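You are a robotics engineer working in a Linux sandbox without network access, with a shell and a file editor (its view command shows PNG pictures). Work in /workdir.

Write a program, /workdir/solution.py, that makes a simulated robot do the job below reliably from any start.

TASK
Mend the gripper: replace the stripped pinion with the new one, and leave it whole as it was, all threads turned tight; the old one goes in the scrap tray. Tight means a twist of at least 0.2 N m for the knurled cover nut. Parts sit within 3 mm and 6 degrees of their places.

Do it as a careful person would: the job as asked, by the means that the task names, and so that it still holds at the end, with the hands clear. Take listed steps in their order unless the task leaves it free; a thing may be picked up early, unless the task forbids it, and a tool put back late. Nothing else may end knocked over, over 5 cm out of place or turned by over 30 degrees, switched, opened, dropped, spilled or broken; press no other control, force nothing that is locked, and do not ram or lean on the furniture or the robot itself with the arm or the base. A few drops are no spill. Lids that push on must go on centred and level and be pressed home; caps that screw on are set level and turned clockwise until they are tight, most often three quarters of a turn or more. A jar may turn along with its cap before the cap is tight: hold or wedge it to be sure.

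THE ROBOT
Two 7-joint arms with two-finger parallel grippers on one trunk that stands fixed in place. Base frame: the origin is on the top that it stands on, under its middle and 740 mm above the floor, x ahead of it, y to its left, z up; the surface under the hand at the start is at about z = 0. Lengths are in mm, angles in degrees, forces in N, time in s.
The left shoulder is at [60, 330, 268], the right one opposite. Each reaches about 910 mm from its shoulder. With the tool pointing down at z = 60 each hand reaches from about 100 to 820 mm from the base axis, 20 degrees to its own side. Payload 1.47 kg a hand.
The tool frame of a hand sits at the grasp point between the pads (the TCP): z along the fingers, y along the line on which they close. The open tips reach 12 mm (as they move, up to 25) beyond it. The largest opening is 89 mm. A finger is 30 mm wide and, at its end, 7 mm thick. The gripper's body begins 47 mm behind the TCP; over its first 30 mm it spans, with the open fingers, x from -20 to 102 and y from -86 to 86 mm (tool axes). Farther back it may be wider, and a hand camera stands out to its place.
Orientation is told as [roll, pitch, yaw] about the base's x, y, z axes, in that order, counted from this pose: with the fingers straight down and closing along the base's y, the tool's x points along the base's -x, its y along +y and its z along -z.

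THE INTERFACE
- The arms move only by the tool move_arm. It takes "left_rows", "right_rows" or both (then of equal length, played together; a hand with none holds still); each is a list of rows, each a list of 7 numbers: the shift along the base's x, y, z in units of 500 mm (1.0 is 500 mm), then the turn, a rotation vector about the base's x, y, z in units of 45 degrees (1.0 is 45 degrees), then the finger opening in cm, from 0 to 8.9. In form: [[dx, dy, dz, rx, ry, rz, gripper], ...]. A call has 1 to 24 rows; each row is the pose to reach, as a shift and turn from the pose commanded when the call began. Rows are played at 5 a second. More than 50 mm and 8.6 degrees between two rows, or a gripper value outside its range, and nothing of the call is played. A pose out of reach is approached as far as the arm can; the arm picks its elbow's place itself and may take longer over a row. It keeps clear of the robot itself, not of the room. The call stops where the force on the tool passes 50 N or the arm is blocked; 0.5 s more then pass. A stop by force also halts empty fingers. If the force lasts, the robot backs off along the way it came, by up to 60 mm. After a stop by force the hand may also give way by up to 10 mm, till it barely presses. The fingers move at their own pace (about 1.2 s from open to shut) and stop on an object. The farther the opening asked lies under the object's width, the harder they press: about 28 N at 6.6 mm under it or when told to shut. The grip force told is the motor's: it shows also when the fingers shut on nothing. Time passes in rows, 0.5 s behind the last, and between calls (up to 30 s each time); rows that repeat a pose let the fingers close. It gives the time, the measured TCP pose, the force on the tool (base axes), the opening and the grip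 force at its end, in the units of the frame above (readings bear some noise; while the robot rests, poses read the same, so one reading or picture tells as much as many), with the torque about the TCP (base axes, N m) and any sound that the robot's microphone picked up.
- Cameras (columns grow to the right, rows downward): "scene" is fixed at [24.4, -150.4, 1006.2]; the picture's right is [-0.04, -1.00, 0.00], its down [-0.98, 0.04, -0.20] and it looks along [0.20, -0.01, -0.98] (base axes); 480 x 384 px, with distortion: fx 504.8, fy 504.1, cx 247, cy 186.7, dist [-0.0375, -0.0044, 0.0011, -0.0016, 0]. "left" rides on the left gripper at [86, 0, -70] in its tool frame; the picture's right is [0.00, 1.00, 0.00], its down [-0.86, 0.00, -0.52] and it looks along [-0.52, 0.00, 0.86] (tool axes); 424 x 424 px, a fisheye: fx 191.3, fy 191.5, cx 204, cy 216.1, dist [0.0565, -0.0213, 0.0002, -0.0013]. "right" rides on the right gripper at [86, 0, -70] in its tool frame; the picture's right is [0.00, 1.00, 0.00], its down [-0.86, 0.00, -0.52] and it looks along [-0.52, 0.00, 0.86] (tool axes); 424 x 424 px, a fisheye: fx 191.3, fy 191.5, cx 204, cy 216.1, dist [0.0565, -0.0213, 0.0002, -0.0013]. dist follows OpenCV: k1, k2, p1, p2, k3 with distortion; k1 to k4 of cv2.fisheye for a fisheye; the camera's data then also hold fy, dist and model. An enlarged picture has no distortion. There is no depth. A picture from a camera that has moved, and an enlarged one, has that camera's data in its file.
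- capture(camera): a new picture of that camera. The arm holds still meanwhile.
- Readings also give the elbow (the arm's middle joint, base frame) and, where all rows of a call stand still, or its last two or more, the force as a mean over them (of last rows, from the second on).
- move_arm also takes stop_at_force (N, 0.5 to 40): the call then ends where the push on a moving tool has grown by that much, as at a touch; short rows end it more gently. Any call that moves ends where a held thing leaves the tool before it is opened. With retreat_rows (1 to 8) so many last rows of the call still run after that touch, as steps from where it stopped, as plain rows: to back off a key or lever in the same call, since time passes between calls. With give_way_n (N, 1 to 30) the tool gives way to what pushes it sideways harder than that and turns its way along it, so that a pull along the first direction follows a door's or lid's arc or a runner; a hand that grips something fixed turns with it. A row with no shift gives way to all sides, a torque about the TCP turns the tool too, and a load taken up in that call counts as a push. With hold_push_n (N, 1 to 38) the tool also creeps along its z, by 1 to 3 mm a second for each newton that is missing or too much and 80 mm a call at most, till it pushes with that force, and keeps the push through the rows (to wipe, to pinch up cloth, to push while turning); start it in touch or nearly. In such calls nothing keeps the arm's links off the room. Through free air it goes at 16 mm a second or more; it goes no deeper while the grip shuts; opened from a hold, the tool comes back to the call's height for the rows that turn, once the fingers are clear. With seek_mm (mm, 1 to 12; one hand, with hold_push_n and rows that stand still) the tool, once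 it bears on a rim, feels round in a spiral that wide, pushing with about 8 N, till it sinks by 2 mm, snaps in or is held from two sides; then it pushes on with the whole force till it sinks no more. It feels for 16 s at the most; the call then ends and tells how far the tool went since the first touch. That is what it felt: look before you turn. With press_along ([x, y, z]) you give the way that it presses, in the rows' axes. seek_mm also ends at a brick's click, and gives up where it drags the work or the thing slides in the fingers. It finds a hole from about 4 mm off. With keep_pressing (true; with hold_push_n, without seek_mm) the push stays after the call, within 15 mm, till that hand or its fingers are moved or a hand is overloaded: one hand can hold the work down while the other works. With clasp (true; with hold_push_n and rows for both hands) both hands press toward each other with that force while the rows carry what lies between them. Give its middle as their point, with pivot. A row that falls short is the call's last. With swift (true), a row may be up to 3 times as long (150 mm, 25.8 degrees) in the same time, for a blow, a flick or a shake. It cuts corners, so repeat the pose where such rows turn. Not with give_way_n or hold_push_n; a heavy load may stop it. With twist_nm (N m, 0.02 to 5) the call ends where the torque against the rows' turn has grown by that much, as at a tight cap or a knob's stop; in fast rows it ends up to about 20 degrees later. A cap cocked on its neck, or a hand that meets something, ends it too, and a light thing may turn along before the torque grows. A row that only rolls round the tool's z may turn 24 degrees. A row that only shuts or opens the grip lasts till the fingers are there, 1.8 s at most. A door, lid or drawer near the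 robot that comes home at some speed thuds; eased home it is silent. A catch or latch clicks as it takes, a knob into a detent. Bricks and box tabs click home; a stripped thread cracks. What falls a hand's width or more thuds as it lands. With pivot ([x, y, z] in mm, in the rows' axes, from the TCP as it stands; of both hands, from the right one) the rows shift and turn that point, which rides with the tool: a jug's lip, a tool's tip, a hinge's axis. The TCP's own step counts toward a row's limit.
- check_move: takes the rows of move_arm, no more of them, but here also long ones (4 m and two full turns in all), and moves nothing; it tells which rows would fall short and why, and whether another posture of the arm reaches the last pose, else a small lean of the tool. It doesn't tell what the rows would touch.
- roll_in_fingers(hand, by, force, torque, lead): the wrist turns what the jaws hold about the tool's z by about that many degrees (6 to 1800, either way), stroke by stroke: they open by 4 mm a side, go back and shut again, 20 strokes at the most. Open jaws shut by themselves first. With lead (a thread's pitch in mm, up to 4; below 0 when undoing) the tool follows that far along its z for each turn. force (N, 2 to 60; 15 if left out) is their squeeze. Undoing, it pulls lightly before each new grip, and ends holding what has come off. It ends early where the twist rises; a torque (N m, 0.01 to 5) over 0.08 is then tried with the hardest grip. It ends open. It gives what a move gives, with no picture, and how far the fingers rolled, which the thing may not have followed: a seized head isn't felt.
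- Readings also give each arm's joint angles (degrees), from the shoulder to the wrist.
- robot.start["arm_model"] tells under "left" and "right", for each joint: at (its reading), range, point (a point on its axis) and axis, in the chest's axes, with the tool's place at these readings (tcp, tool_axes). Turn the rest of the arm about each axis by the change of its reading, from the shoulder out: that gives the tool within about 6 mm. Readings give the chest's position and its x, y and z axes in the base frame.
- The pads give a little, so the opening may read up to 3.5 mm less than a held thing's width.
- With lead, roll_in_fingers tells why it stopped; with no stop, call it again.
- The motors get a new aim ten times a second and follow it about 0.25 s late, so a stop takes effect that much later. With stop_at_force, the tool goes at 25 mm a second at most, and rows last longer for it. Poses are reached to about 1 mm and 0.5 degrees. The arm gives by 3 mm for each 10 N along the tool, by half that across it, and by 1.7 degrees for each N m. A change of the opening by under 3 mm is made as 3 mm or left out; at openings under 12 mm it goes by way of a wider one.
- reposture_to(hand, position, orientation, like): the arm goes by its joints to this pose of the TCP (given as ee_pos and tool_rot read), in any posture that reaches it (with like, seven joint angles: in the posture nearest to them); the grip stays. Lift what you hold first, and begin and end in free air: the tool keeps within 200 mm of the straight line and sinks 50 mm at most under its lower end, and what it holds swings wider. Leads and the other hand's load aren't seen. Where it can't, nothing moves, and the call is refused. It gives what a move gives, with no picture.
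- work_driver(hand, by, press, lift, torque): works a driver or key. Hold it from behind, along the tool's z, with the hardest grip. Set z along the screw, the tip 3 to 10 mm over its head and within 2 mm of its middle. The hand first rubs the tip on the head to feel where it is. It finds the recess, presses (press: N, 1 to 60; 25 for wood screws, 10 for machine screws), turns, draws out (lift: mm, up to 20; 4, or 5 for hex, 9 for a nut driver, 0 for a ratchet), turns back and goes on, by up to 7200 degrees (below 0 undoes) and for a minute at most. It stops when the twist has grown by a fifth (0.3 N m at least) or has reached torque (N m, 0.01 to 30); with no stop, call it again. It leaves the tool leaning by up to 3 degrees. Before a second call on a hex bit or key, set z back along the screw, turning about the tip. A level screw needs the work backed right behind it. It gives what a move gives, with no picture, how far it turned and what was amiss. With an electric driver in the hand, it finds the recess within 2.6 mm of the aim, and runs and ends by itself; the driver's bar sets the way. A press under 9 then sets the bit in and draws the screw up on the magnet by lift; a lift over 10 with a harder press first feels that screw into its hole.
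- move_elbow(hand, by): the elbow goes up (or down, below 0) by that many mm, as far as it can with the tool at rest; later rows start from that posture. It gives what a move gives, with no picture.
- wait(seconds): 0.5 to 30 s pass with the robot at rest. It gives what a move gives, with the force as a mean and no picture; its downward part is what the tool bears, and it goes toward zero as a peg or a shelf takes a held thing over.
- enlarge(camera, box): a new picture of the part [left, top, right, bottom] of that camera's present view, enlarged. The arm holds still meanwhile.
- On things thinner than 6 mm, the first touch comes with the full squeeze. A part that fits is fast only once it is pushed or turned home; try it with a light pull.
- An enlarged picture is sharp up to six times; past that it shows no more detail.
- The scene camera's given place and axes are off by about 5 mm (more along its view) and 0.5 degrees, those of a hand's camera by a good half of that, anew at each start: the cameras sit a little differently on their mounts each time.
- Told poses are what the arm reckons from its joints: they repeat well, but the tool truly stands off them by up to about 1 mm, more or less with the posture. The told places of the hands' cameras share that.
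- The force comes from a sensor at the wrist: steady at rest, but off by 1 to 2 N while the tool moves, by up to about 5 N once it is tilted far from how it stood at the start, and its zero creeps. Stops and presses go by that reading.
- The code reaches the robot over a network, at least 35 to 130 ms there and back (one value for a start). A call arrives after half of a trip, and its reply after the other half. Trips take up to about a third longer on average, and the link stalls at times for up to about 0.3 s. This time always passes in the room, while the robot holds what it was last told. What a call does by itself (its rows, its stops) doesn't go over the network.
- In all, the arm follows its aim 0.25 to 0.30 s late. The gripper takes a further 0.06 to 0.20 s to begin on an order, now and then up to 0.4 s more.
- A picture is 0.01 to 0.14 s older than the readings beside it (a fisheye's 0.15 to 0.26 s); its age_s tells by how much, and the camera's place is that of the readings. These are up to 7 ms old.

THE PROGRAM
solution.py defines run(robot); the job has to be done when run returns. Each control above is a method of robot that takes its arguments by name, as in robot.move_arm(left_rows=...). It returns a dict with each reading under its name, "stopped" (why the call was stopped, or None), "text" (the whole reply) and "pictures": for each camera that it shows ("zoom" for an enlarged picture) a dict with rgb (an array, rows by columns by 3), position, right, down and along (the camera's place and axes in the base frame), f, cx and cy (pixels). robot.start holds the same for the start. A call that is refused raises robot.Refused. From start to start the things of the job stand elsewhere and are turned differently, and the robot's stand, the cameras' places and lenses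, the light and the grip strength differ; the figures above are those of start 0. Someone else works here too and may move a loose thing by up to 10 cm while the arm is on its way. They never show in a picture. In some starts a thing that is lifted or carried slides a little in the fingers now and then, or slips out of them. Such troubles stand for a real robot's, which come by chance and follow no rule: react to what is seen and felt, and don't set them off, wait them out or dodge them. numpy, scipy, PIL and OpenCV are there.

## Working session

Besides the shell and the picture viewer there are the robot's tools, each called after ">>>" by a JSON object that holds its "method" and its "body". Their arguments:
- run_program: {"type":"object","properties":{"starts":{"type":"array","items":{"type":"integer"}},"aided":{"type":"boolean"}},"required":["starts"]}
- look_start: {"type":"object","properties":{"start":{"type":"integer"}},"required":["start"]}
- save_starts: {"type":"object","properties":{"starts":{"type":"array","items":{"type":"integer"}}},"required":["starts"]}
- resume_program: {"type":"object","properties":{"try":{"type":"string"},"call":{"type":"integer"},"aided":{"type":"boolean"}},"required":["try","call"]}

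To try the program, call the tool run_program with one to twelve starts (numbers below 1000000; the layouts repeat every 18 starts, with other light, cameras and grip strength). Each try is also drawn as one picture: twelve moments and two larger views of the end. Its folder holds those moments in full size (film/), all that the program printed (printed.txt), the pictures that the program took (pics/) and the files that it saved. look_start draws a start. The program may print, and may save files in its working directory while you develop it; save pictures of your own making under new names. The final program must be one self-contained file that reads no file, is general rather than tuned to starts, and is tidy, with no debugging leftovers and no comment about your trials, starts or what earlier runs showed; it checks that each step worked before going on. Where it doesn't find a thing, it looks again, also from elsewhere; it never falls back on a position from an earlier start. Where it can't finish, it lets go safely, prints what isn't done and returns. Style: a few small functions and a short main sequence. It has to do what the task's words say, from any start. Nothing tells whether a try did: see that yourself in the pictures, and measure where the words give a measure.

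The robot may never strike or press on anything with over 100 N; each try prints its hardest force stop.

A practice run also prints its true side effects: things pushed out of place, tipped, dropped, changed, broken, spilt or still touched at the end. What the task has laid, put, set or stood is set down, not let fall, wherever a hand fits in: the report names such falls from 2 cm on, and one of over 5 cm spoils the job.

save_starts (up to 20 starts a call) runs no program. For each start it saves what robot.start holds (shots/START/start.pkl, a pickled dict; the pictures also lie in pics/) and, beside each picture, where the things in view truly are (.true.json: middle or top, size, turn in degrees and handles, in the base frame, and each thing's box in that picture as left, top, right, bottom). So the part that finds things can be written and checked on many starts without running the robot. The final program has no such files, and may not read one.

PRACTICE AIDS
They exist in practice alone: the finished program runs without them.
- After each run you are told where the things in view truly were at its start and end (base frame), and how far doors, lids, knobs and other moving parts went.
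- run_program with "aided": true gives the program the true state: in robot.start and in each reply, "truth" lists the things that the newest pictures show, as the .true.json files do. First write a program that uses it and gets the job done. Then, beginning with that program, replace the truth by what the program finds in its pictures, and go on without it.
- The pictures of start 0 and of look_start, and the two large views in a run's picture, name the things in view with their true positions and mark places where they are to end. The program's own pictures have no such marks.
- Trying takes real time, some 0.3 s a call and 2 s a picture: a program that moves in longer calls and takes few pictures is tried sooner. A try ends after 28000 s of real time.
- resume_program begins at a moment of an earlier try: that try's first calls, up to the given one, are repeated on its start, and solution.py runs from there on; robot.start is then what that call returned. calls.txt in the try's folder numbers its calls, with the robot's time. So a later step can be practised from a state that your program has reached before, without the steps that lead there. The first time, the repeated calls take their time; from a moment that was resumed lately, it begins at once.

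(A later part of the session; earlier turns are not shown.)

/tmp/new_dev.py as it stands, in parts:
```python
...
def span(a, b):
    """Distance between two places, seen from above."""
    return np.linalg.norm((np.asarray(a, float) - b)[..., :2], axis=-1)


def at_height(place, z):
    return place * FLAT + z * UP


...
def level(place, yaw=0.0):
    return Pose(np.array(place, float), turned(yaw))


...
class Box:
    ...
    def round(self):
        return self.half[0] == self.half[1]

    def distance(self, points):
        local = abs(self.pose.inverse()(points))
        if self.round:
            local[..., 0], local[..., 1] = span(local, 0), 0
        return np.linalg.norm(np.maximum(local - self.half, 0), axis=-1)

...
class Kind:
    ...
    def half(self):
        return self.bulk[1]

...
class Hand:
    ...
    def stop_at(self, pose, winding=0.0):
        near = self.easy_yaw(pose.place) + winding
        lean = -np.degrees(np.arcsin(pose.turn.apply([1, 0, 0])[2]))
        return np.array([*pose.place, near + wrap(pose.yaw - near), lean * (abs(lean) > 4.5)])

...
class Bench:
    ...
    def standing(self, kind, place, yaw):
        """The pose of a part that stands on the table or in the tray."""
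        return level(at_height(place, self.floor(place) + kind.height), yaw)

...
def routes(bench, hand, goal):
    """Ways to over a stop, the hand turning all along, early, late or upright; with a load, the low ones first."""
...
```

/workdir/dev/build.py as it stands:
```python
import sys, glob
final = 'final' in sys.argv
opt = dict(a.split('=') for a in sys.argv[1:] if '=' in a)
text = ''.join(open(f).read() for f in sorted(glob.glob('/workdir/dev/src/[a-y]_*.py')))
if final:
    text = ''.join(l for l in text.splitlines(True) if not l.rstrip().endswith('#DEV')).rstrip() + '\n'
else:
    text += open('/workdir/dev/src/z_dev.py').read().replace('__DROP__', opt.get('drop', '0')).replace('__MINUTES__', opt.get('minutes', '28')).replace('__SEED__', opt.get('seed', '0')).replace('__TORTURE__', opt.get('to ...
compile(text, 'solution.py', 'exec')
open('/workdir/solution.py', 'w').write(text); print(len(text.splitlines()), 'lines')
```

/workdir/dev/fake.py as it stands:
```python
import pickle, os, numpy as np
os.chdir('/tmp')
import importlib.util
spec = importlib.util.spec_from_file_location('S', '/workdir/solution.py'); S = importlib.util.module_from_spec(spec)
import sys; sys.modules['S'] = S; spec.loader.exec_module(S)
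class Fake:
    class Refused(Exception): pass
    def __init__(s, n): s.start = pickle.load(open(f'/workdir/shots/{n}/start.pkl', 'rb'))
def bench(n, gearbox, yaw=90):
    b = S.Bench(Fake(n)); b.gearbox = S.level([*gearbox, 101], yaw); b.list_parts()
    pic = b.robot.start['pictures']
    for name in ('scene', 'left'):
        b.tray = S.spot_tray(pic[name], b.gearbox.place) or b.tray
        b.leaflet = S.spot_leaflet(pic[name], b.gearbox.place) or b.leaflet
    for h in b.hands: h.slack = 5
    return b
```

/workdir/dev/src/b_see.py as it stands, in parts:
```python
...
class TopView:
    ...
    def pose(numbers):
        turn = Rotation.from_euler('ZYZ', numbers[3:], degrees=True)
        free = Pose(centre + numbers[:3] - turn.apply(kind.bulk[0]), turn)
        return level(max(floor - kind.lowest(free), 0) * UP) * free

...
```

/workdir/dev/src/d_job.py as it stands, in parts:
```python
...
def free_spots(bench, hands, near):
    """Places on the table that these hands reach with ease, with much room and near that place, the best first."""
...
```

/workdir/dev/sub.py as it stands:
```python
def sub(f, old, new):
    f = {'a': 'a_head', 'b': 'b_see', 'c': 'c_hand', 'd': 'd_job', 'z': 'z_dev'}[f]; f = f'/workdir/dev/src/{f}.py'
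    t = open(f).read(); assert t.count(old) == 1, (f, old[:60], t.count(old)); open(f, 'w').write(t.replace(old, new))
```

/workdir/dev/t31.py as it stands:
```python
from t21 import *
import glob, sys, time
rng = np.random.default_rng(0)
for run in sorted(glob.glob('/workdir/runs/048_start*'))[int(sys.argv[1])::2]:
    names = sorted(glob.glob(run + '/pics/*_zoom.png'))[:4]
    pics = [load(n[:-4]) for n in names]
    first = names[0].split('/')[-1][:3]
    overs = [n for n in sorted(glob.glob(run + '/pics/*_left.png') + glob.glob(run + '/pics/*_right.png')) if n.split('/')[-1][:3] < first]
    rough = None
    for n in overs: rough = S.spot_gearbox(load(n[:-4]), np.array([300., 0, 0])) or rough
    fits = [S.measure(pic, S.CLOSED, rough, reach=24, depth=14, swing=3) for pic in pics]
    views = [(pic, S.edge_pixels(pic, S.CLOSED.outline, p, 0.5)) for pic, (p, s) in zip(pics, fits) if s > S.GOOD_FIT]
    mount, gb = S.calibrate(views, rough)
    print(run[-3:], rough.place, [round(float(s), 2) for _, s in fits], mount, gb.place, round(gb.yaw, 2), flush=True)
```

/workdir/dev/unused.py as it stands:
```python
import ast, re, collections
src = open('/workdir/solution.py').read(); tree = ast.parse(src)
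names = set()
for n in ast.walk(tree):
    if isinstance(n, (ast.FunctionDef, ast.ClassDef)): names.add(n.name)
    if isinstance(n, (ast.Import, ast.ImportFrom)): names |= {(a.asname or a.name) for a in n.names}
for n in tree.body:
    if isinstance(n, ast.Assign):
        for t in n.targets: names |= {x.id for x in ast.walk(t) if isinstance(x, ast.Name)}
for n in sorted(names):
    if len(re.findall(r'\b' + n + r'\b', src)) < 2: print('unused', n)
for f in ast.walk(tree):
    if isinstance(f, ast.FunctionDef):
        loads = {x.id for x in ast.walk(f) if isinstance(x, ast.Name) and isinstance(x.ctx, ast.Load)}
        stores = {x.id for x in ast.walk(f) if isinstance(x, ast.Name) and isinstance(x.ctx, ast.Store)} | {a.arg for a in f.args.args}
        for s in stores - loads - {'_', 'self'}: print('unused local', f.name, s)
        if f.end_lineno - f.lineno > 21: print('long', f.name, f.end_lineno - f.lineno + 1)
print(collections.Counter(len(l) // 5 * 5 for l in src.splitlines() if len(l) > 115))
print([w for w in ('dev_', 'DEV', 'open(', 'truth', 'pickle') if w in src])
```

View /workdir/dev/m215b.png

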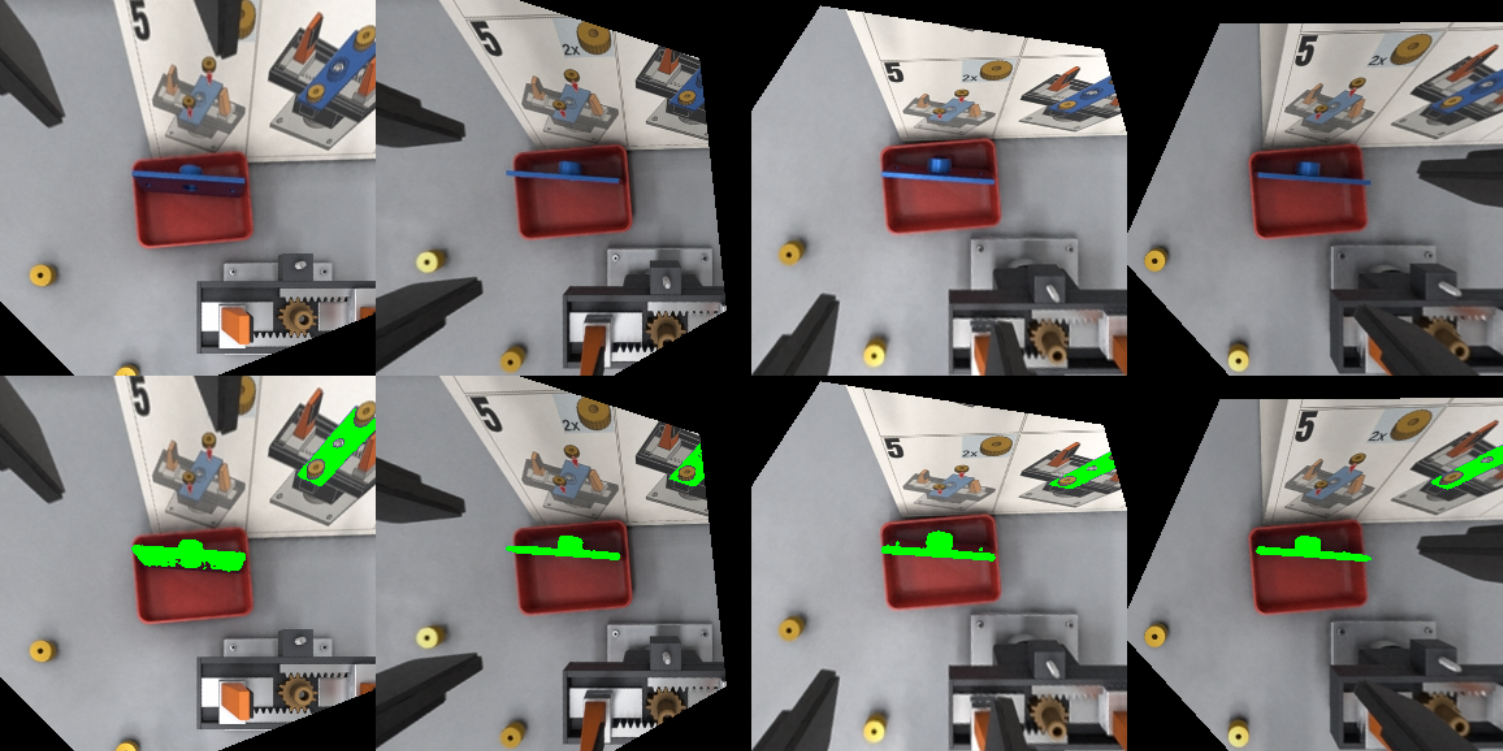

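```bash
cd /workdir/dev; cat > e50.py <<'EOF'
from sub import sub
sub('b', '''def densest(views, masks, size, places):
    """Of the places, the one at which the views' masks show most of a thing of that size; None if they show little."""''',
'''def densest(views, masks, half, places):
    """Of the places, the one at which the views' masks show most of a thing of that half size; None if that is little."""''')
sub('b', "(0, 0), size / 4 / views[0].cell)", "(0, 0), half[1] / 2 / views[0].cell)")
sub('b', "np.sort(votes[:, best])[-2] > 0.25 else None", "np.sort(votes[:, best])[-2] > 0.25 * half[0] / half[1] else None")
sub('b', '''the one at which the views' masks show most of a thing of that half size; None if that is little."""''', '''the one at which the masks show most of a thing of that half size; None if they show little."""''')
sub('d', "160), 2 * kind.half[1], places)", "160), kind.half, places)")
sub('c', '''    def low():
''', '''    def risk(way):
        """Grows with the height from which a load would fall, and where it would fall on the tray."""
        over_tray = bench.tray.distance(at_height(way[1:, :3], 0)) < 25 if hand.load else 0
        return (way[1:, 2] + 100 * over_tray) ** 2 @ (span(way[1:], way[:-1]) + 1)

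    def low():
''')
sub('c', "key=lambda way: way[1:, 2] ** 2 @ (span(way[1:], way[:-1]) + 1))", "key=risk)")
EOF
python3 e50.py; python3 build.py final; cat > t33.py <<'EOF'
from t21 import *
b = bench(215, (255, -130)); h = b.worker
b.helper.pose = S.level([340, -430, 500])
print('tray', b.tray.pose.place, b.tray.pose.yaw, 'leaflet', b.leaflet and b.leaflet.pose.place)
b.new.pose = S.level([240, 150, 26])
for part in (*b.nuts, b.cover):
    h.pose = S.level(part.pose.place + [0, 0, 35], 90); h.stop = h.stop_at(h.pose); h.width = part.width
    h.load, h.hold = part, S.level([0, 0, -12])
    spots = S.free_spots(b, [h], h.pose.place)
    print(part.kind.name, spots[:3, :2].tolist())
    goal = h.stop_at(S.level(S.at_height(spots[0], 72), 90))
    for way in list(S.routes(b, h, goal))[:6:2]:
        print('   over', int((b.tray.distance(S.at_height(way[1:, :3], 0)) < 25).sum()), way[::4, :3].round().tolist())
    h.load = None; part.pose = b.standing(part.kind, spots[0], 90)
EOF
python3 t33.py; cat t31a.txt
```

```text
1614 lines
tray [354.8 -33.6  14. ] 4.763641834259033 leaflet [ 530.09 -196.92  119.14]
nut [[95.0, -130.0], [115.0, -170.0], [375.0, 190.0]]
   over 0 [[208.0, -130.0, 139.0], [186.0, -131.0, 135.0], [164.0, -132.0, 133.0], [143.0, -131.0, 83.0], [122.0, -130.0, 67.0], [100.0, -130.0, 67.0]]
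   over 0 [[208.0, -130.0, 139.0], [186.0, -131.0, 135.0], [164.0, -132.0, 133.0], [143.0, -131.0, 83.0], [122.0, -130.0, 67.0], [100.0, -130.0, 67.0]]
   over 0 [[208.0, -130.0, 139.0], [186.0, -132.0, 135.0], [164.0, -133.0, 133.0], [143.0, -133.0, 83.0], [121.0, -132.0, 67.0], [100.0, -131.0, 67.0]]
nut [[155.0, 30.0], [135.0, -30.0], [395.0, 150.0]]
   over 0 [[302.0, -130.0, 141.0], [236.0, -137.0, 141.0], [173.0, -136.0, 135.0], [135.0, -111.0, 79.0], [149.0, -48.0, 67.0], [155.0, 14.0, 67.0]]
   over 0 [[302.0, -130.0, 141.0], [236.0, -137.0, 141.0], [173.0, -136.0, 135.0], [135.0, -111.0, 77.0], [149.0, -48.0, 74.0], [155.0, 14.0, 67.0]]
   over 0 [[302.0, -130.0, 139.0], [250.0, -117.0, 141.0], [203.0, -98.0, 178.0], [159.0, -75.0, 124.0], [152.0, -33.0, 67.0], [155.0, 18.0, 67.0]]
cover [[355.0, 230.0], [115.0, -210.0], [315.0, 250.0]]
   over 0 [[255.0, -130.0, 176.0], [214.0, -61.0, 185.0], [226.0, 1.0, 126.0], [288.0, 63.0, 106.0], [330.0, 135.0, 72.0], [353.0, 211.0, 72.0]]
   over 0 [[255.0, -130.0, 183.0], [214.0, -61.0, 185.0], [226.0, 1.0, 185.0], [288.0, 63.0, 106.0], [330.0, 135.0, 72.0], [353.0, 211.0, 72.0]]
   over 0 [[255.0, -130.0, 185.0], [214.0, -61.0, 185.0], [226.0, 1.0, 185.0], [288.0, 63.0, 106.0], [330.0, 135.0, 72.0], [353.0, 211.0, 72.0]]
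198 [ 305.7 -177.9  101. ] [0.68, 0.69, 0.74, 0.66] [-1.68  0.03 -2.4  -0.15 -0.22 -0.12] [ 305.98 -179.73  101.  ] 90.24
200 [296.5 -80.  101. ] [0.7, 0.69, 0.75, 0.66] [-1.87  3.17  9.81  0.02  0.17  0.13] [305.04 -79.76 101.  ] 90.02
202 [ 202.5 -233.   101. ] [0.69, 0.68, 0.73, 0.67] [ 0.77 -1.16  4.27 -0.05  0.02  0.02] [ 204.78 -230.3   101.  ] 90.36
206 [255.  -32.5 101. ] [0.73, 0.71, 0.74, 0.67] [1.47 1.56 1.09 0.39 0.1  0.02] [255.09 -29.77 101.  ] 89.85
```

```bash
cd /workdir/dev; python3 build.py final; python3 unused.py; awk 'length>120' ../solution.py; grep -n "dev_\|pickle\|#DEV\|open(" ../solution.py; python3 -m pyflakes ../solution.py 2>/dev/null; cp ../solution.py final_049.py; cat t31a.txt; pkill -f t31.py
```

```text
1614 lines
unused __call__
unused __mul__
unused run
long lying_pose 29
long routes 26
long leaning_grips 27
Counter({115: 27, 120: 2})
[]
198 [ 305.7 -177.9  101. ] [0.68, 0.69, 0.74, 0.66] [-1.68  0.03 -2.4  -0.15 -0.22 -0.12] [ 305.98 -179.73  101.  ] 90.24
200 [296.5 -80.  101. ] [0.7, 0.69, 0.75, 0.66] [-1.87  3.17  9.81  0.02  0.17  0.13] [305.04 -79.76 101.  ] 90.02
202 [ 202.5 -233.   101. ] [0.69, 0.68, 0.73, 0.67] [ 0.77 -1.16  4.27 -0.05  0.02  0.02] [ 204.78 -230.3   101.  ] 90.36
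206 [255.  -32.5 101. ] [0.73, 0.71, 0.74, 0.67] [1.47 1.56 1.09 0.39 0.1  0.02] [255.09 -29.77 101.  ] 89.85
209 [255.5 -28.  101. ] [0.72, 0.71, 0.73, 0.7] [-0.92 -1.12 -2.23 -0.07 -0.15 -0.03] [254.91 -29.61 101.  ] 90.08
```

>>> {"method": "run_program", "body": {"starts": [200,216,217,218,219,220,221,222,226,229,230,233]}}

```text
start 200: the program ran to its end; ended at 880 s after 630 calls; force stops 0; side effects: none; picture: runs/050_start200/film.png
truly, at the start (base frame, mm): gripper jaw middle [298.0, -52.0, 105.0], turned -90.0 degrees; gripper jaw middle [312.0, -108.0, 105.0], turned 90.0 degrees; new pinion middle [188.0, -214.0, 13.0], turned 69.0 degrees; gear cover middle [305.0, -80.0, 91.0], turned -90.0 degrees; knurled cover nut middle [258.0, -80.0, 93.0], turned -90.0 degrees; knurled cover nut middle [352.0, -80.0, 93.0], turned -90.0 degrees; stripped pinion middle [305.0, -80.0, 83.0], turned -90.0 degrees; scrap top [228.0, 182.0, 4.0], turned -69.0 degrees; leaflet middle [559.0, -22.0, 133.0], turned -87.0 degrees; scrap tray middle [228.0, 182.0, 14.0], turned -69.0 degrees
truly, at the end (base frame, mm): gripper jaw middle [298.0, -52.0, 105.0], turned -90.0 degrees; gripper jaw middle [312.0, -108.0, 105.0], turned 90.0 degrees; new pinion middle [305.0, -80.0, 83.0], turned 68.0 degrees; gear cover middle [305.0, -81.0, 91.0], turned -90.0 degrees; knurled cover nut middle [258.0, -80.0, 93.0], turned 143.0 degrees; knurled cover nut middle [352.0, -80.0, 93.0], turned 163.0 degrees; stripped pinion middle [229.0, 182.0, 17.0], turned -45.0 degrees; scrap top [228.0, 182.0, 4.0], turned -69.0 degrees

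start 216: the program ran to its end; ended at 909 s after 699 calls; force stops 0; side effects: none; picture: runs/050_start216/film.png
truly, at the start (base frame, mm): gripper jaw middle [298.0, -152.0, 105.0], turned -90.0 degrees; gripper jaw middle [312.0, -208.0, 105.0], turned 90.0 degrees; new pinion middle [329.0, -365.0, 13.0], turned 102.0 degrees; gear cover middle [305.0, -180.0, 91.0], turned -90.0 degrees; knurled cover nut middle [258.0, -180.0, 93.0], turned -90.0 degrees; knurled cover nut middle [352.0, -180.0, 93.0], turned -90.0 degrees; stripped pinion middle [305.0, -180.0, 83.0], turned -90.0 degrees; scrap top [227.0, -1.0, 4.0], turned -79.0 degrees; leaflet middle [520.0, -124.0, 133.0], turned -90.0 degrees; scrap tray middle [227.0, -1.0, 14.0], turned -79.0 degrees
truly, at the end (base frame, mm): gripper jaw middle [298.0, -152.0, 105.0], turned -90.0 degrees; gripper jaw middle [312.0, -208.0, 105.0], turned 90.0 degrees; new pinion middle [305.0, -180.0, 83.0], turned 113.0 degrees; gear cover middle [306.0, -180.0, 91.0], turned -90.0 degrees; knurled cover nut middle [258.0, -180.0, 93.0], turned 60.0 degrees; knurled cover nut middle [352.0, -180.0, 93.0], turned 165.0 degrees; stripped pinion middle [230.0, 0.0, 17.0], turned -104.0 degrees; scrap top [227.0, -1.0, 4.0], turned -79.0 degrees
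The nut slipped out of the fingers.

start 217: the program ran to its end; ended at 936 s after 676 calls; force stops 0; side effects: none; picture: runs/050_start217/film.png
truly, at the start (base frame, mm): gripper jaw middle [298.0, 48.0, 105.0], turned -90.0 degrees; gripper jaw middle [312.0, -8.0, 105.0], turned 90.0 degrees; new pinion middle [428.0, -300.0, 13.0], turned 108.0 degrees; gear cover middle [305.0, 20.0, 91.0], turned -90.0 degrees; knurled cover nut middle [258.0, 20.0, 93.0], turned -90.0 degrees; knurled cover nut middle [352.0, 20.0, 93.0], turned -90.0 degrees; stripped pinion middle [305.0, 20.0, 83.0], turned -90.0 degrees; scrap top [232.0, 322.0, 4.0], turned -111.0 degrees; leaflet middle [554.0, -18.0, 133.0], turned -80.0 degrees; scrap tray middle [232.0, 322.0, 14.0], turned -111.0 degrees
truly, at the end (base frame, mm): gripper jaw middle [298.0, 48.0, 105.0], turned -90.0 degrees; gripper jaw middle [312.0, -8.0, 105.0], turned 90.0 degrees; new pinion middle [305.0, 20.0, 83.0], turned 91.0 degrees; gear cover middle [305.0, 20.0, 91.0], turned -90.0 degrees; knurled cover nut middle [258.0, 20.0, 93.0], turned 152.0 degrees; knurled cover nut middle [352.0, 20.0, 93.0], turned 150.0 degrees; stripped pinion middle [242.0, 351.0, 17.0], turned 0.0 degrees; scrap top [232.0, 322.0, 4.0], turned -111.0 degrees

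start 218: the program ran to its end; ended at 872 s after 619 calls; force stops 0; side effects: none; picture: runs/050_start218/film.png
truly, at the start (base frame, mm): gripper jaw middle [298.0, -52.0, 105.0], turned -90.0 degrees; gripper jaw middle [312.0, -108.0, 105.0], turned 90.0 degrees; new pinion middle [189.0, -214.0, 13.0], turned 69.0 degrees; gear cover middle [305.0, -80.0, 91.0], turned -90.0 degrees; knurled cover nut middle [258.0, -80.0, 93.0], turned -90.0 degrees; knurled cover nut middle [352.0, -80.0, 93.0], turned -90.0 degrees; stripped pinion middle [305.0, -80.0, 83.0], turned -90.0 degrees; scrap top [228.0, 182.0, 4.0], turned -69.0 degrees; leaflet middle [559.0, -22.0, 133.0], turned -87.0 degrees; scrap tray middle [228.0, 182.0, 14.0], turned -69.0 degrees
truly, at the end (base frame, mm): gripper jaw middle [298.0, -52.0, 105.0], turned -90.0 degrees; gripper jaw middle [312.0, -108.0, 105.0], turned 90.0 degrees; new pinion middle [305.0, -80.0, 83.0], turned 68.0 degrees; gear cover middle [305.0, -80.0, 91.0], turned -90.0 degrees; knurled cover nut middle [258.0, -80.0, 93.0], turned 157.0 degrees; knurled cover nut middle [352.0, -80.0, 93.0], turned 171.0 degrees; stripped pinion middle [227.0, 180.0, 17.0], turned -45.0 degrees; scrap top [228.0, 182.0, 4.0], turned -69.0 degrees

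start 219: the program ran to its end; ended at 1187 s after 866 calls; force stops 0; side effects: none; picture: runs/050_start219/film.png
truly, at the start (base frame, mm): gripper jaw middle [348.0, -102.0, 105.0], turned -90.0 degrees; gripper jaw middle [362.0, -158.0, 105.0], turned 90.0 degrees; new pinion middle [171.0, -173.0, 13.0], turned 30.0 degrees; gear cover middle [355.0, -130.0, 91.0], turned -90.0 degrees; knurled cover nut middle [308.0, -130.0, 93.0], turned -90.0 degrees; knurled cover nut middle [402.0, -130.0, 93.0], turned -90.0 degrees; stripped pinion middle [355.0, -130.0, 83.0], turned -90.0 degrees; scrap top [521.0, 120.0, 4.0], turned -101.0 degrees; leaflet middle [586.0, -210.0, 133.0], turned -103.0 degrees; scrap tray middle [521.0, 120.0, 14.0], turned -101.0 degrees
truly, at the end (base frame, mm): gripper jaw middle [348.0, -102.0, 105.0], turned -90.0 degrees; gripper jaw middle [362.0, -158.0, 105.0], turned 90.0 degrees; new pinion middle [355.0, -130.0, 83.0], turned 23.0 degrees; gear cover middle [355.0, -131.0, 91.0], turned -90.0 degrees; knurled cover nut middle [308.0, -130.0, 93.0], turned 151.0 degrees; knurled cover nut middle [402.0, -130.0, 93.0], turned 152.0 degrees; stripped pinion middle [521.0, 117.0, 17.0], turned -90.0 degrees; scrap top [521.0, 119.0, 4.0], turned -101.0 degrees
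The nut slipped out of the fingers.

start 220: the program ran to its end; ended at 1018 s after 807 calls; force stops 0; side effects: none; picture: runs/050_start220/film.png
truly, at the start (base frame, mm): gripper jaw middle [198.0, -202.0, 105.0], turned -90.0 degrees; gripper jaw middle [212.0, -258.0, 105.0], turned 90.0 degrees; new pinion middle [404.0, -409.0, 13.0], turned -155.0 degrees; gear cover middle [205.0, -230.0, 91.0], turned -90.0 degrees; knurled cover nut middle [158.0, -230.0, 93.0], turned -90.0 degrees; knurled cover nut middle [252.0, -230.0, 93.0], turned -90.0 degrees; stripped pinion middle [205.0, -230.0, 83.0], turned -90.0 degrees; scrap top [136.0, -84.0, 4.0], turned -74.0 degrees; leaflet middle [480.0, -136.0, 133.0], turned -85.0 degrees
truly, at the end (base frame, mm): gripper jaw middle [198.0, -202.0, 105.0], turned -90.0 degrees; gripper jaw middle [212.0, -258.0, 105.0], turned 90.0 degrees; new pinion middle [205.0, -230.0, 83.0], turned 113.0 degrees; gear cover middle [205.0, -230.0, 91.0], turned -90.0 degrees; knurled cover nut middle [158.0, -230.0, 93.0], turned -73.0 degrees; knurled cover nut middle [252.0, -230.0, 93.0], turned 160.0 degrees; stripped pinion middle [136.0, -83.0, 17.0], turned 0.0 degrees; scrap top [136.0, -84.0, 4.0], turned -74.0 degrees

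start 221: the program ran to its end; ended at 874 s after 653 calls; force stops 0; side effects: none; picture: runs/050_start221/film.png
truly, at the start (base frame, mm): gripper jaw middle [248.0, -2.0, 105.0], turned -90.0 degrees; gripper jaw middle [262.0, -58.0, 105.0], turned 90.0 degrees; new pinion middle [112.0, -169.0, 13.0], turned -113.0 degrees; gear cover middle [255.0, -30.0, 91.0], turned -90.0 degrees; knurled cover nut middle [208.0, -30.0, 93.0], turned -90.0 degrees; knurled cover nut middle [302.0, -30.0, 93.0], turned -90.0 degrees; stripped pinion middle [255.0, -30.0, 83.0], turned -90.0 degrees; scrap top [204.0, 147.0, 4.0], turned 164.0 degrees; leaflet middle [495.0, -43.0, 133.0], turned -94.0 degrees; scrap tray middle [204.0, 147.0, 14.0], turned 164.0 degrees
truly, at the end (base frame, mm): gripper jaw middle [248.0, -2.0, 105.0], turned -90.0 degrees; gripper jaw middle [262.0, -58.0, 105.0], turned 90.0 degrees; new pinion middle [255.0, -30.0, 83.0], turned -135.0 degrees; gear cover middle [255.0, -31.0, 91.0], turned -90.0 degrees; knurled cover nut middle [208.0, -30.0, 93.0], turned 154.0 degrees; knurled cover nut middle [302.0, -30.0, 93.0], turned 150.0 degrees; stripped pinion middle [201.0, 137.0, 17.0], turned -117.0 degrees; scrap top [204.0, 147.0, 4.0], turned 164.0 degrees

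start 222: the program ran to its end; ended at 898 s after 709 calls; force stops 0; side effects: none; picture: runs/050_start222/film.png
truly, at the start (base frame, mm): gripper jaw middle [198.0, -152.0, 105.0], turned -90.0 degrees; gripper jaw middle [212.0, -208.0, 105.0], turned 90.0 degrees; new pinion middle [142.0, -54.0, 13.0], turned -109.0 degrees; gear cover middle [205.0, -180.0, 91.0], turned -90.0 degrees; knurled cover nut middle [158.0, -180.0, 93.0], turned -90.0 degrees; knurled cover nut middle [252.0, -180.0, 93.0], turned -90.0 degrees; stripped pinion middle [205.0, -180.0, 83.0], turned -90.0 degrees; scrap top [227.0, 104.0, 4.0], turned -90.0 degrees; leaflet middle [464.0, -243.0, 133.0], turned -91.0 degrees; scrap tray middle [227.0, 104.0, 14.0], turned -90.0 degrees
truly, at the end (base frame, mm): gripper jaw middle [198.0, -152.0, 105.0], turned -90.0 degrees; gripper jaw middle [212.0, -208.0, 105.0], turned 90.0 degrees; gear cover middle [205.0, -181.0, 91.0], turned -90.0 degrees; knurled cover nut middle [158.0, -180.0, 93.0], turned -61.0 degrees; knurled cover nut middle [252.0, -180.0, 93.0], turned 149.0 degrees; stripped pinion middle [229.0, 101.0, 17.0], turned -60.0 degrees; scrap top [227.0, 104.0, 4.0], turned -90.0 degrees; scrap tray middle [227.0, 104.0, 14.0], turned -90.0 degrees

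start 226: the program ran to its end; ended at 828 s after 625 calls; force stops 0; side effects: none; picture: runs/050_start226/film.png
truly, at the start (base frame, mm): gripper jaw middle [283.0, -74.0, 105.0], turned -45.0 degrees; gripper jaw middle [333.0, -103.0, 105.0], turned 135.0 degrees; new pinion middle [289.0, -204.0, 13.0], turned -40.0 degrees; gear cover middle [308.0, -88.0, 91.0], turned -45.0 degrees; knurled cover nut middle [274.0, -122.0, 93.0], turned -45.0 degrees; knurled cover nut middle [341.0, -55.0, 93.0], turned -45.0 degrees; stripped pinion middle [308.0, -88.0, 83.0], turned -45.0 degrees; scrap top [174.0, 135.0, 4.0], turned -22.0 degrees; leaflet middle [552.0, 27.0, 133.0], turned -40.0 degrees; scrap tray middle [174.0, 135.0, 14.0], turned -22.0 degrees
truly, at the end (base frame, mm): gripper jaw middle [283.0, -74.0, 105.0], turned -45.0 degrees; gripper jaw middle [333.0, -103.0, 105.0], turned 135.0 degrees; new pinion middle [308.0, -88.0, 83.0], turned 45.0 degrees; gear cover middle [307.0, -88.0, 91.0], turned -45.0 degrees; knurled cover nut middle [274.0, -122.0, 93.0], turned -112.0 degrees; knurled cover nut middle [341.0, -55.0, 93.0], turned 67.0 degrees; stripped pinion middle [173.0, 133.0, 17.0], turned -60.0 degrees; scrap top [174.0, 135.0, 4.0], turned -22.0 degrees; leaflet middle [552.0, 27.0, 133.0], turned -40.0 degrees; scrap tray middle [174.0, 135.0, 14.0], turned -22.0 degrees

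start 229: the program ran to its end; ended at 867 s after 667 calls; force stops 0; side effects: none; picture: runs/050_start229/film.png
truly, at the start (base frame, mm): gripper jaw middle [283.0, -74.0, 105.0], turned -45.0 degrees; gripper jaw middle [333.0, -103.0, 105.0], turned 135.0 degrees; new pinion middle [470.0, -236.0, 13.0], turned 134.0 degrees; gear cover middle [308.0, -88.0, 91.0], turned -45.0 degrees; knurled cover nut middle [274.0, -122.0, 93.0], turned -45.0 degrees; knurled cover nut middle [341.0, -55.0, 93.0], turned -45.0 degrees; stripped pinion middle [308.0, -88.0, 83.0], turned -45.0 degrees; scrap top [155.0, 110.0, 4.0], turned -49.0 degrees; leaflet middle [562.0, 15.0, 133.0], turned -54.0 degrees; scrap tray middle [155.0, 110.0, 14.0], turned -49.0 degrees
truly, at the end (base frame, mm): gripper jaw middle [283.0, -74.0, 105.0], turned -45.0 degrees; gripper jaw middle [333.0, -103.0, 105.0], turned 135.0 degrees; gear cover middle [307.0, -88.0, 91.0], turned -45.0 degrees; knurled cover nut middle [274.0, -122.0, 93.0], turned 77.0 degrees; knurled cover nut middle [341.0, -55.0, 93.0], turned 61.0 degrees; stripped pinion middle [157.0, 109.0, 17.0], turned -60.0 degrees; scrap top [155.0, 110.0, 4.0], turned -49.0 degrees; leaflet middle [562.0, 15.0, 133.0], turned -54.0 degrees; scrap tray middle [155.0, 110.0, 14.0], turned -49.0 degrees

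start 230: the program ran to its end; ended at 1005 s after 730 calls; force stops 0; side effects: none; picture: runs/050_start230/film.png
truly, at the start (base frame, mm): gripper jaw middle [248.0, -202.0, 105.0], turned -90.0 degrees; gripper jaw middle [262.0, -258.0, 105.0], turned 90.0 degrees; new pinion middle [129.0, -232.0, 13.0], turned 9.0 degrees; gear cover middle [255.0, -230.0, 91.0], turned -90.0 degrees; knurled cover nut middle [208.0, -230.0, 93.0], turned -90.0 degrees; knurled cover nut middle [302.0, -230.0, 93.0], turned -90.0 degrees; stripped pinion middle [255.0, -230.0, 83.0], turned -90.0 degrees; scrap top [343.0, 35.0, 4.0], turned -103.0 degrees; leaflet middle [485.0, -335.0, 133.0], turned -89.0 degrees; scrap tray middle [343.0, 35.0, 14.0], turned -103.0 degrees
truly, at the end (base frame, mm): gripper jaw middle [248.0, -202.0, 105.0], turned -90.0 degrees; gripper jaw middle [262.0, -258.0, 105.0], turned 90.0 degrees; new pinion middle [255.0, -230.0, 83.0], turned -135.0 degrees; gear cover middle [255.0, -230.0, 91.0], turned -90.0 degrees; knurled cover nut middle [208.0, -230.0, 93.0], turned -124.0 degrees; knurled cover nut middle [302.0, -230.0, 93.0], turned -106.0 degrees; stripped pinion middle [342.0, 32.0, 17.0], turned -43.0 degrees; scrap top [343.0, 35.0, 4.0], turned -103.0 degrees; scrap tray middle [343.0, 35.0, 14.0], turned -103.0 degrees

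start 233: the program ran to its end; ended at 853 s after 637 calls; force stops 0; side effects: none; picture: runs/050_start233/film.png
truly, at the start (base frame, mm): gripper jaw middle [248.0, -102.0, 105.0], turned -90.0 degrees; gripper jaw middle [262.0, -158.0, 105.0], turned 90.0 degrees; new pinion middle [116.0, -142.0, 13.0], turned -38.0 degrees; gear cover middle [255.0, -130.0, 91.0], turned -90.0 degrees; knurled cover nut middle [208.0, -130.0, 93.0], turned -90.0 degrees; knurled cover nut middle [302.0, -130.0, 93.0], turned -90.0 degrees; stripped pinion middle [255.0, -130.0, 83.0], turned -90.0 degrees; scrap top [355.0, -31.0, 4.0], turned 94.0 degrees; leaflet middle [530.0, -189.0, 133.0], turned -88.0 degrees; scrap tray middle [355.0, -31.0, 14.0], turned 94.0 degrees
truly, at the end (base frame, mm): gripper jaw middle [248.0, -102.0, 105.0], turned -90.0 degrees; gripper jaw middle [262.0, -158.0, 105.0], turned 90.0 degrees; new pinion middle [255.0, -130.0, 83.0], turned 179.0 degrees; gear cover middle [255.0, -131.0, 91.0], turned -90.0 degrees; knurled cover nut middle [208.0, -130.0, 93.0], turned -6.0 degrees; knurled cover nut middle [302.0, -130.0, 93.0], turned 167.0 degrees; stripped pinion middle [356.0, -33.0, 17.0], turned 47.0 degrees; scrap top [355.0, -31.0, 4.0], turned 94.0 degrees
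```

View /workdir/runs/050_start222/film.png

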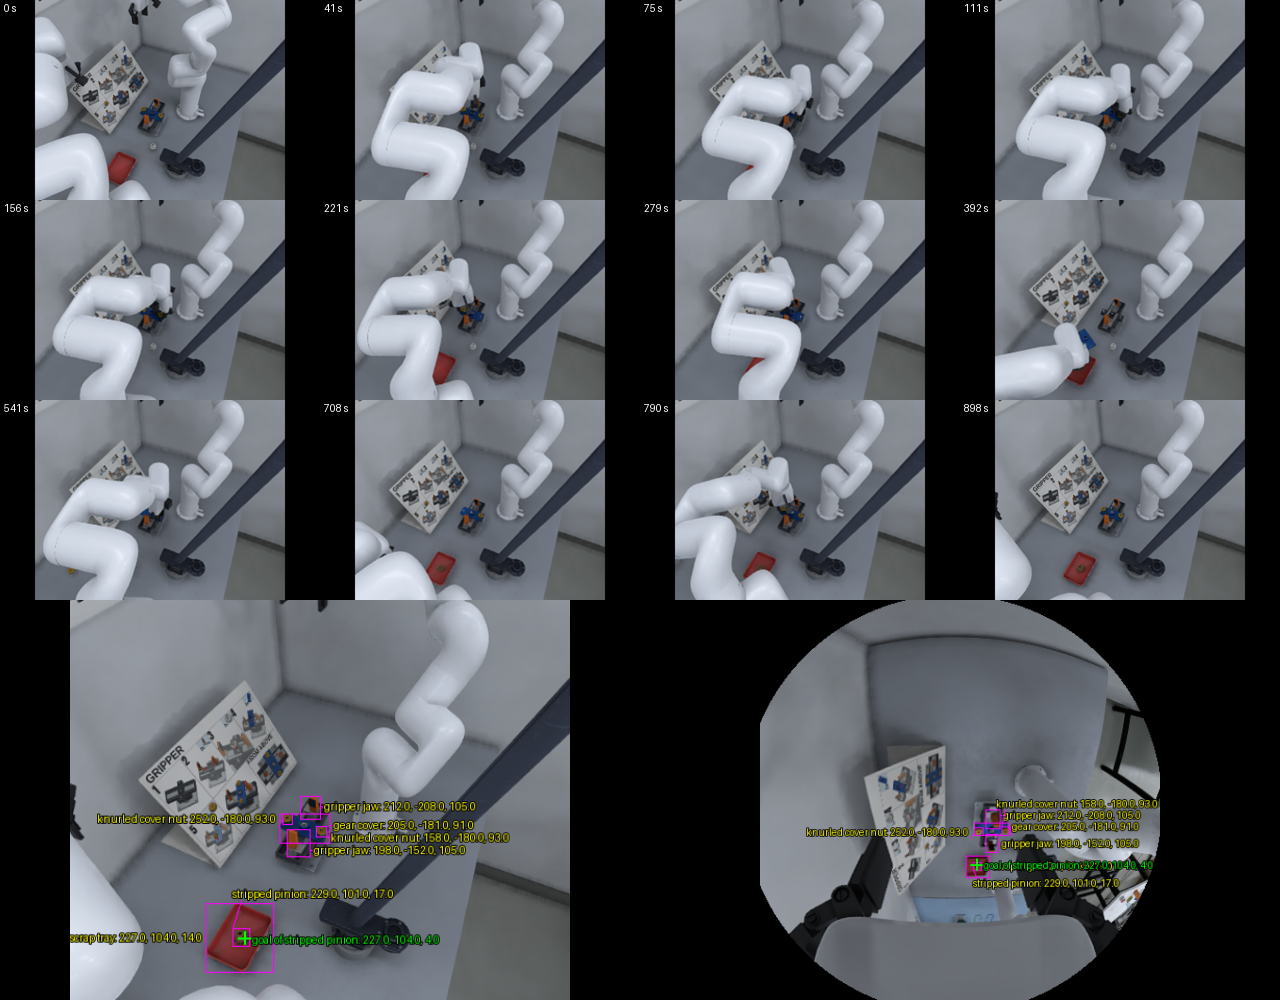

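View /workdir/runs/050_start229/film.png

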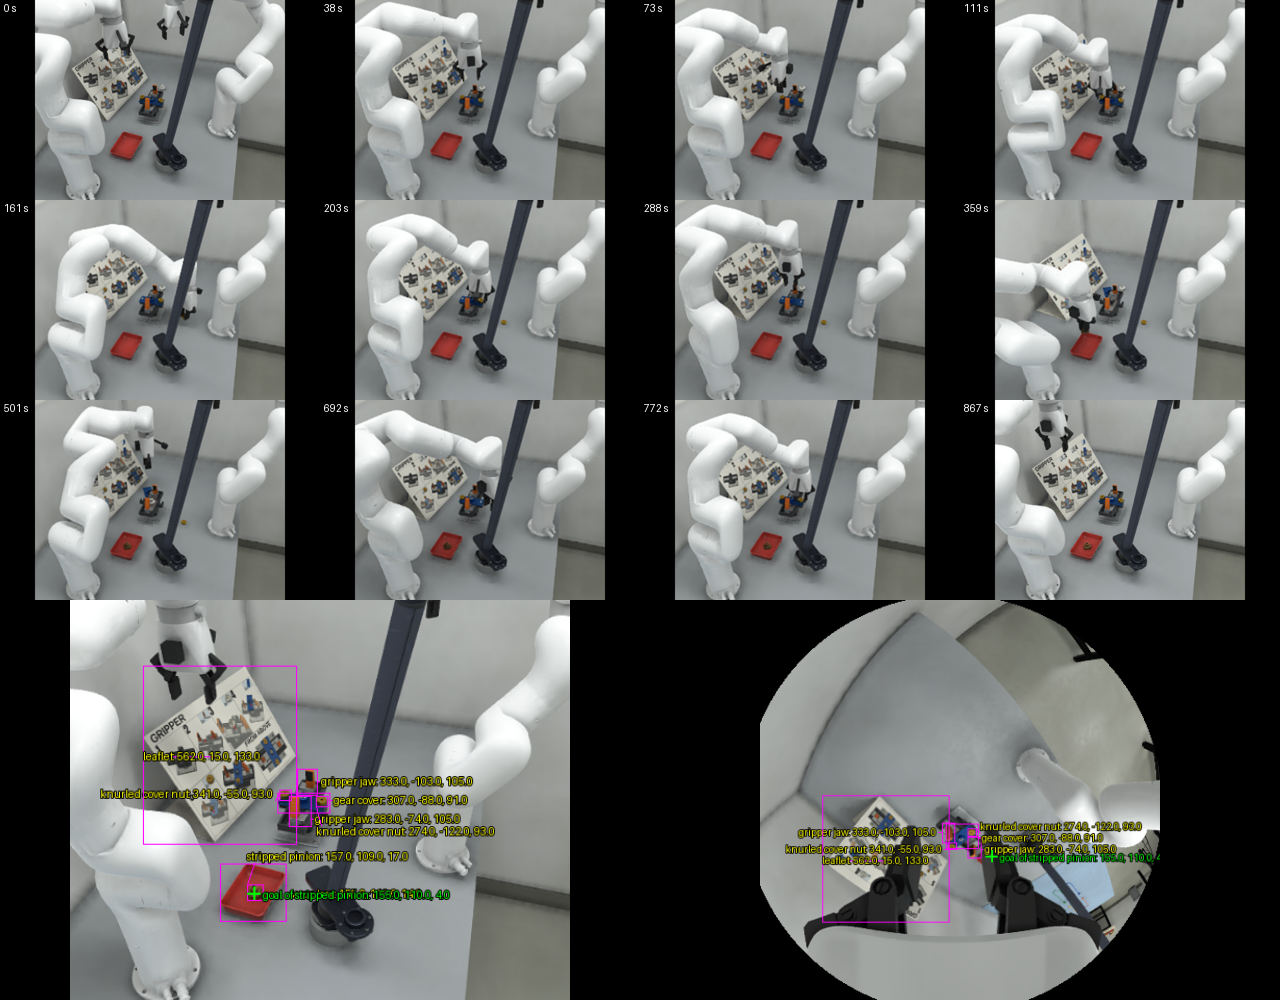

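```bash
cd /workdir; for s in 200 216 217 218 219 220 221 222 226 229 230 233; do echo "== $s: $(cat runs/050_start$s/printed.txt | tr '\n' '|')"; done; ls runs/050_start222; ls runs/050_start222/pics | grep zoom.png | tr '\n' ' '; echo; ls runs/050_start229/pics | grep zoom.png | tr '\n' ' '; echo; ls runs/050_start216/pics | grep png | tr '\n' ' '; echo;  ls runs/050_start219/pics | grep png | tr '\n' ' '; cmp solution.py dev/final_049.py && echo same
```

```text
== 200: 
== 216: The nut slipped out of the fingers.|
== 217: 
== 218: 
== 219: The nut slipped out of the fingers.|
== 220: 
== 221: 
== 222: 
== 226: 
== 229: 
== 230: 
== 233: 
calls.txt
film
film.png
pics
printed.txt
solution.py
022_zoom.png 030_zoom.png 038_zoom.png 046_zoom.png 056_zoom.png 064_zoom.png 191_zoom.png 198_zoom.png 206_zoom.png 280_zoom.png 288_zoom.png 295_zoom.png 316_zoom.png 325_zoom.png 333_zoom.png 353_zoom.png 361_zoom.png 369_zoom.png 383_zoom.png 394_zoom.png 402_zoom.png 410_zoom.png 418_zoom.png 425_zoom.png 438_zoom.png 447_zoom.png 454_zoom.png 461_zoom.png 476_zoom.png 612_zoom.png 619_zoom.png 627_zoom.png 641_zoom.png 728_zoom.png 748_zoom.png 755_zoom.png 
023_zoom.png 033_zoom.png 041_zoom.png 049_zoom.png 059_zoom.png 067_zoom.png 148_zoom.png 157_zoom.png 164_zoom.png 239_zoom.png 247_zoom.png 254_zoom.png 277_zoom.png 286_zoom.png 294_zoom.png 316_zoom.png 331_zoom.png 338_zoom.png 358_zoom.png 372_zoom.png 379_zoom.png 392_zoom.png 403_zoom.png 411_zoom.png 418_zoom.png 427_zoom.png 434_zoom.png 449_zoom.png 457_zoom.png 464_zoom.png 471_zoom.png 486_zoom.png 573_zoom.png 582_zoom.png 589_zoom.png 603_zoom.png 690_zoom.png 705_zoom.png 713_zoom.png 
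000_left.png 000_right.png 000_scene.png 012_left.png 022_zoom.png 030_zoom.png 038_zoom.png 047_zoom.png 057_zoom.png 065_zoom.png 145_zoom.png 152_zoom.png 168_left.png 176_zoom.png 185_zoom.png 192_zoom.png 259_left.png 266_zoom.png 274_zoom.png 281_zoom.png 294_left.png 301_zoom.png 310_zoom.png 317_zoom.png 330_left.png 338_zoom.png 353_zoom.png 361_zoom.png 376_right.png 383_zoom.png 401_zoom.png 408_zoom.png 421_zoom.png 431_zoom.png 440_zoom.png 447_zoom.png 456_zoom.png 463_zoom.png 476_zoom.png 484_zoom.png 492_zoom.png 499_zoom.png 513_zoom.png 601_zoom.png 610_zoom.png 617_zoom.png 632_zoom.png 718_zoom.png 726_left.png 735_zoom.png 742_zoom.png 
000_left.png 000_right.png 000_scene.png 012_left.png 021_zoom.png 029_zoom.png 037_zoom.png 046_zoom.png 056_zoom.png 064_zoom.png 137_left.png 145_zoom.png 153_zoom.png 161_zoom.png 226_left.png 234_zoom.png 242_zoom.png 250_zoom.png 265_left.png 272_zoom.png 281_zoom.png 288_zoom.png 301_left.png 308_zoom.png 317_zoom.png 324_zoom.png 337_zoom.png 348_zoom.png 356_zoom.png 365_zoom.png 374_zoom.png 381_zoom.png 394_zoom.png 402_zoom.png 411_zoom.png 418_zoom.png 431_zoom.png 531_zoom.png 542_zoom.png 549_zoom.png 565_zoom.png 568_left.png 575_zoom.png 577_left.png 585_zoom.png 592_zoom.png 600_zoom.png 608_zoom.png 610_left.png 619_zoom.png 626_zoom.png 633_zoom.png 640_zoom.png 643_left.png 662_left.png 670_zoom.png 678_zoom.png 680_left.png 687_zoom.png 694_zoom.png 701_zoom.png 710_zoom.png 712_left.png 721_zoom.png 728_zoom.png 735_zoom.png 742_zoom.png 744_left.png 766_left.png 773_zoom.png 781_zoom.png 789_zoom.png 803_zoom.png 889_zoom.png 898_left.png 908_zoom.png 916_zoom.png same
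```

```bash
cd /workdir; python3 - <<'EOF'
import cv2, numpy as np
def row(s, names):
    out = []
    for n in names:
        im = cv2.resize(cv2.imread(f'runs/050_start{s}/pics/{n}.png'), (250, 250), interpolation=cv2.INTER_AREA)
        cv2.putText(im, f'{s} {n}', (4, 16), 0, 0.5, (0, 255, 0), 1); out.append(im)
    return np.hstack(out)
z = lambda *a: [f'{k:03d}_zoom' for k in a]
cv2.imwrite('dev/m050.png', np.vstack([row(222, z(369, 383, 394, 402, 438, 728)), row(229, z(372, 379, 392, 403, 434, 690)),
    row(216, z(152, 176, 185, 192, 266, 718)), row(219, z(565, 575, 619, 687, 773, 889))]))
EOF
grep -n -i "thud\|slip" runs/050_start216/calls.txt runs/050_start219/calls.txt | head
```

```text
(no output)
```

View /workdir/dev/m050.png

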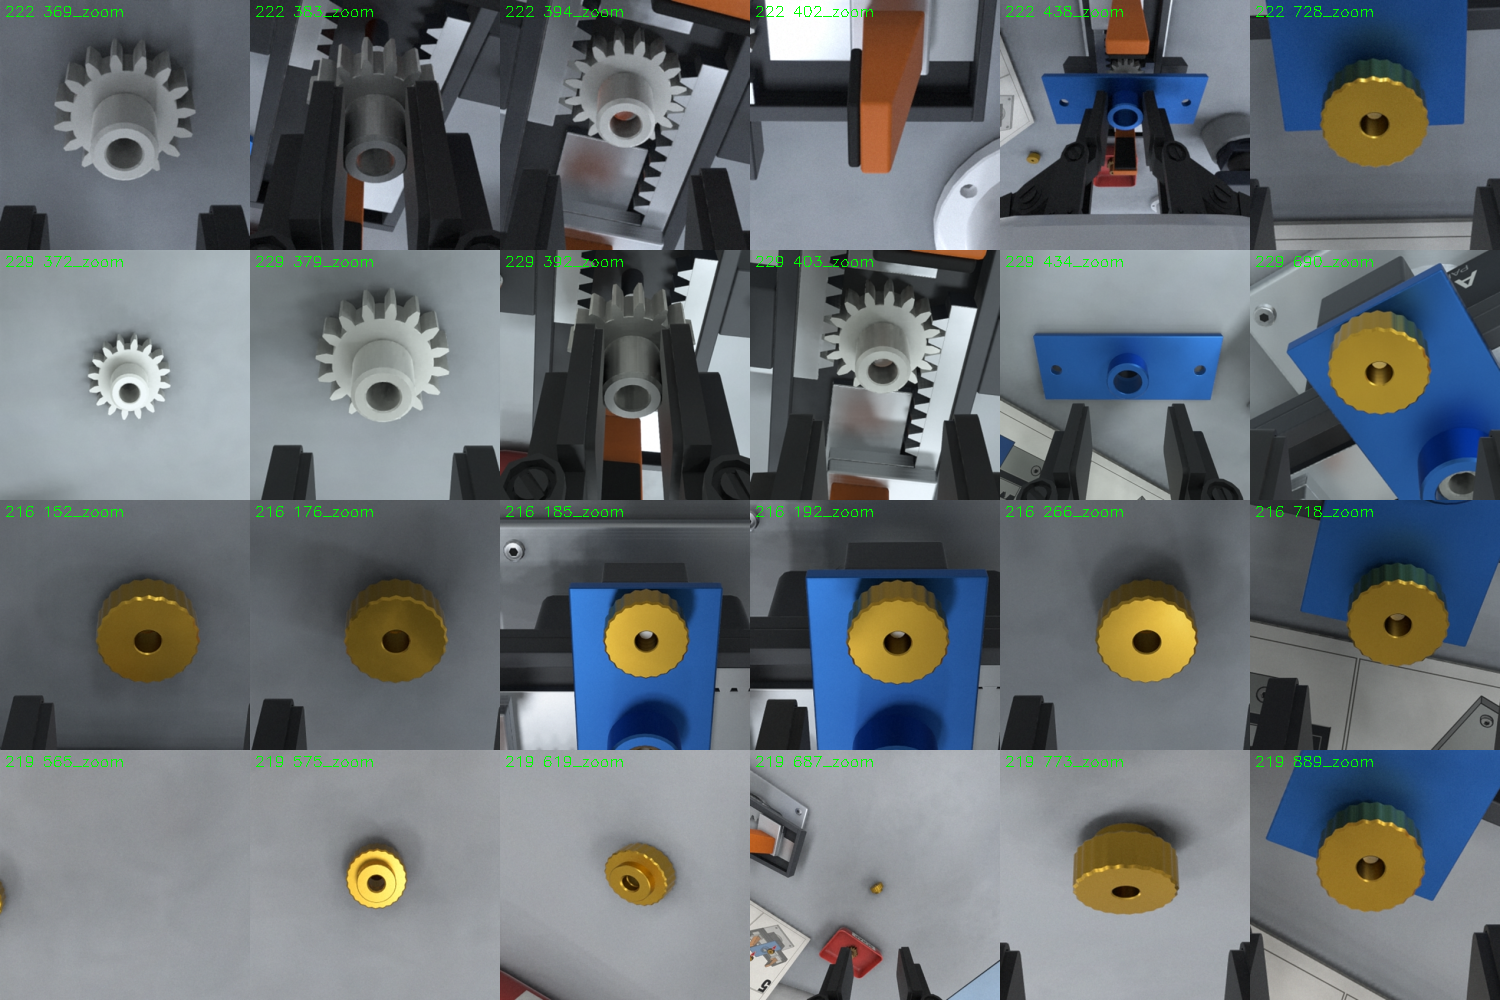

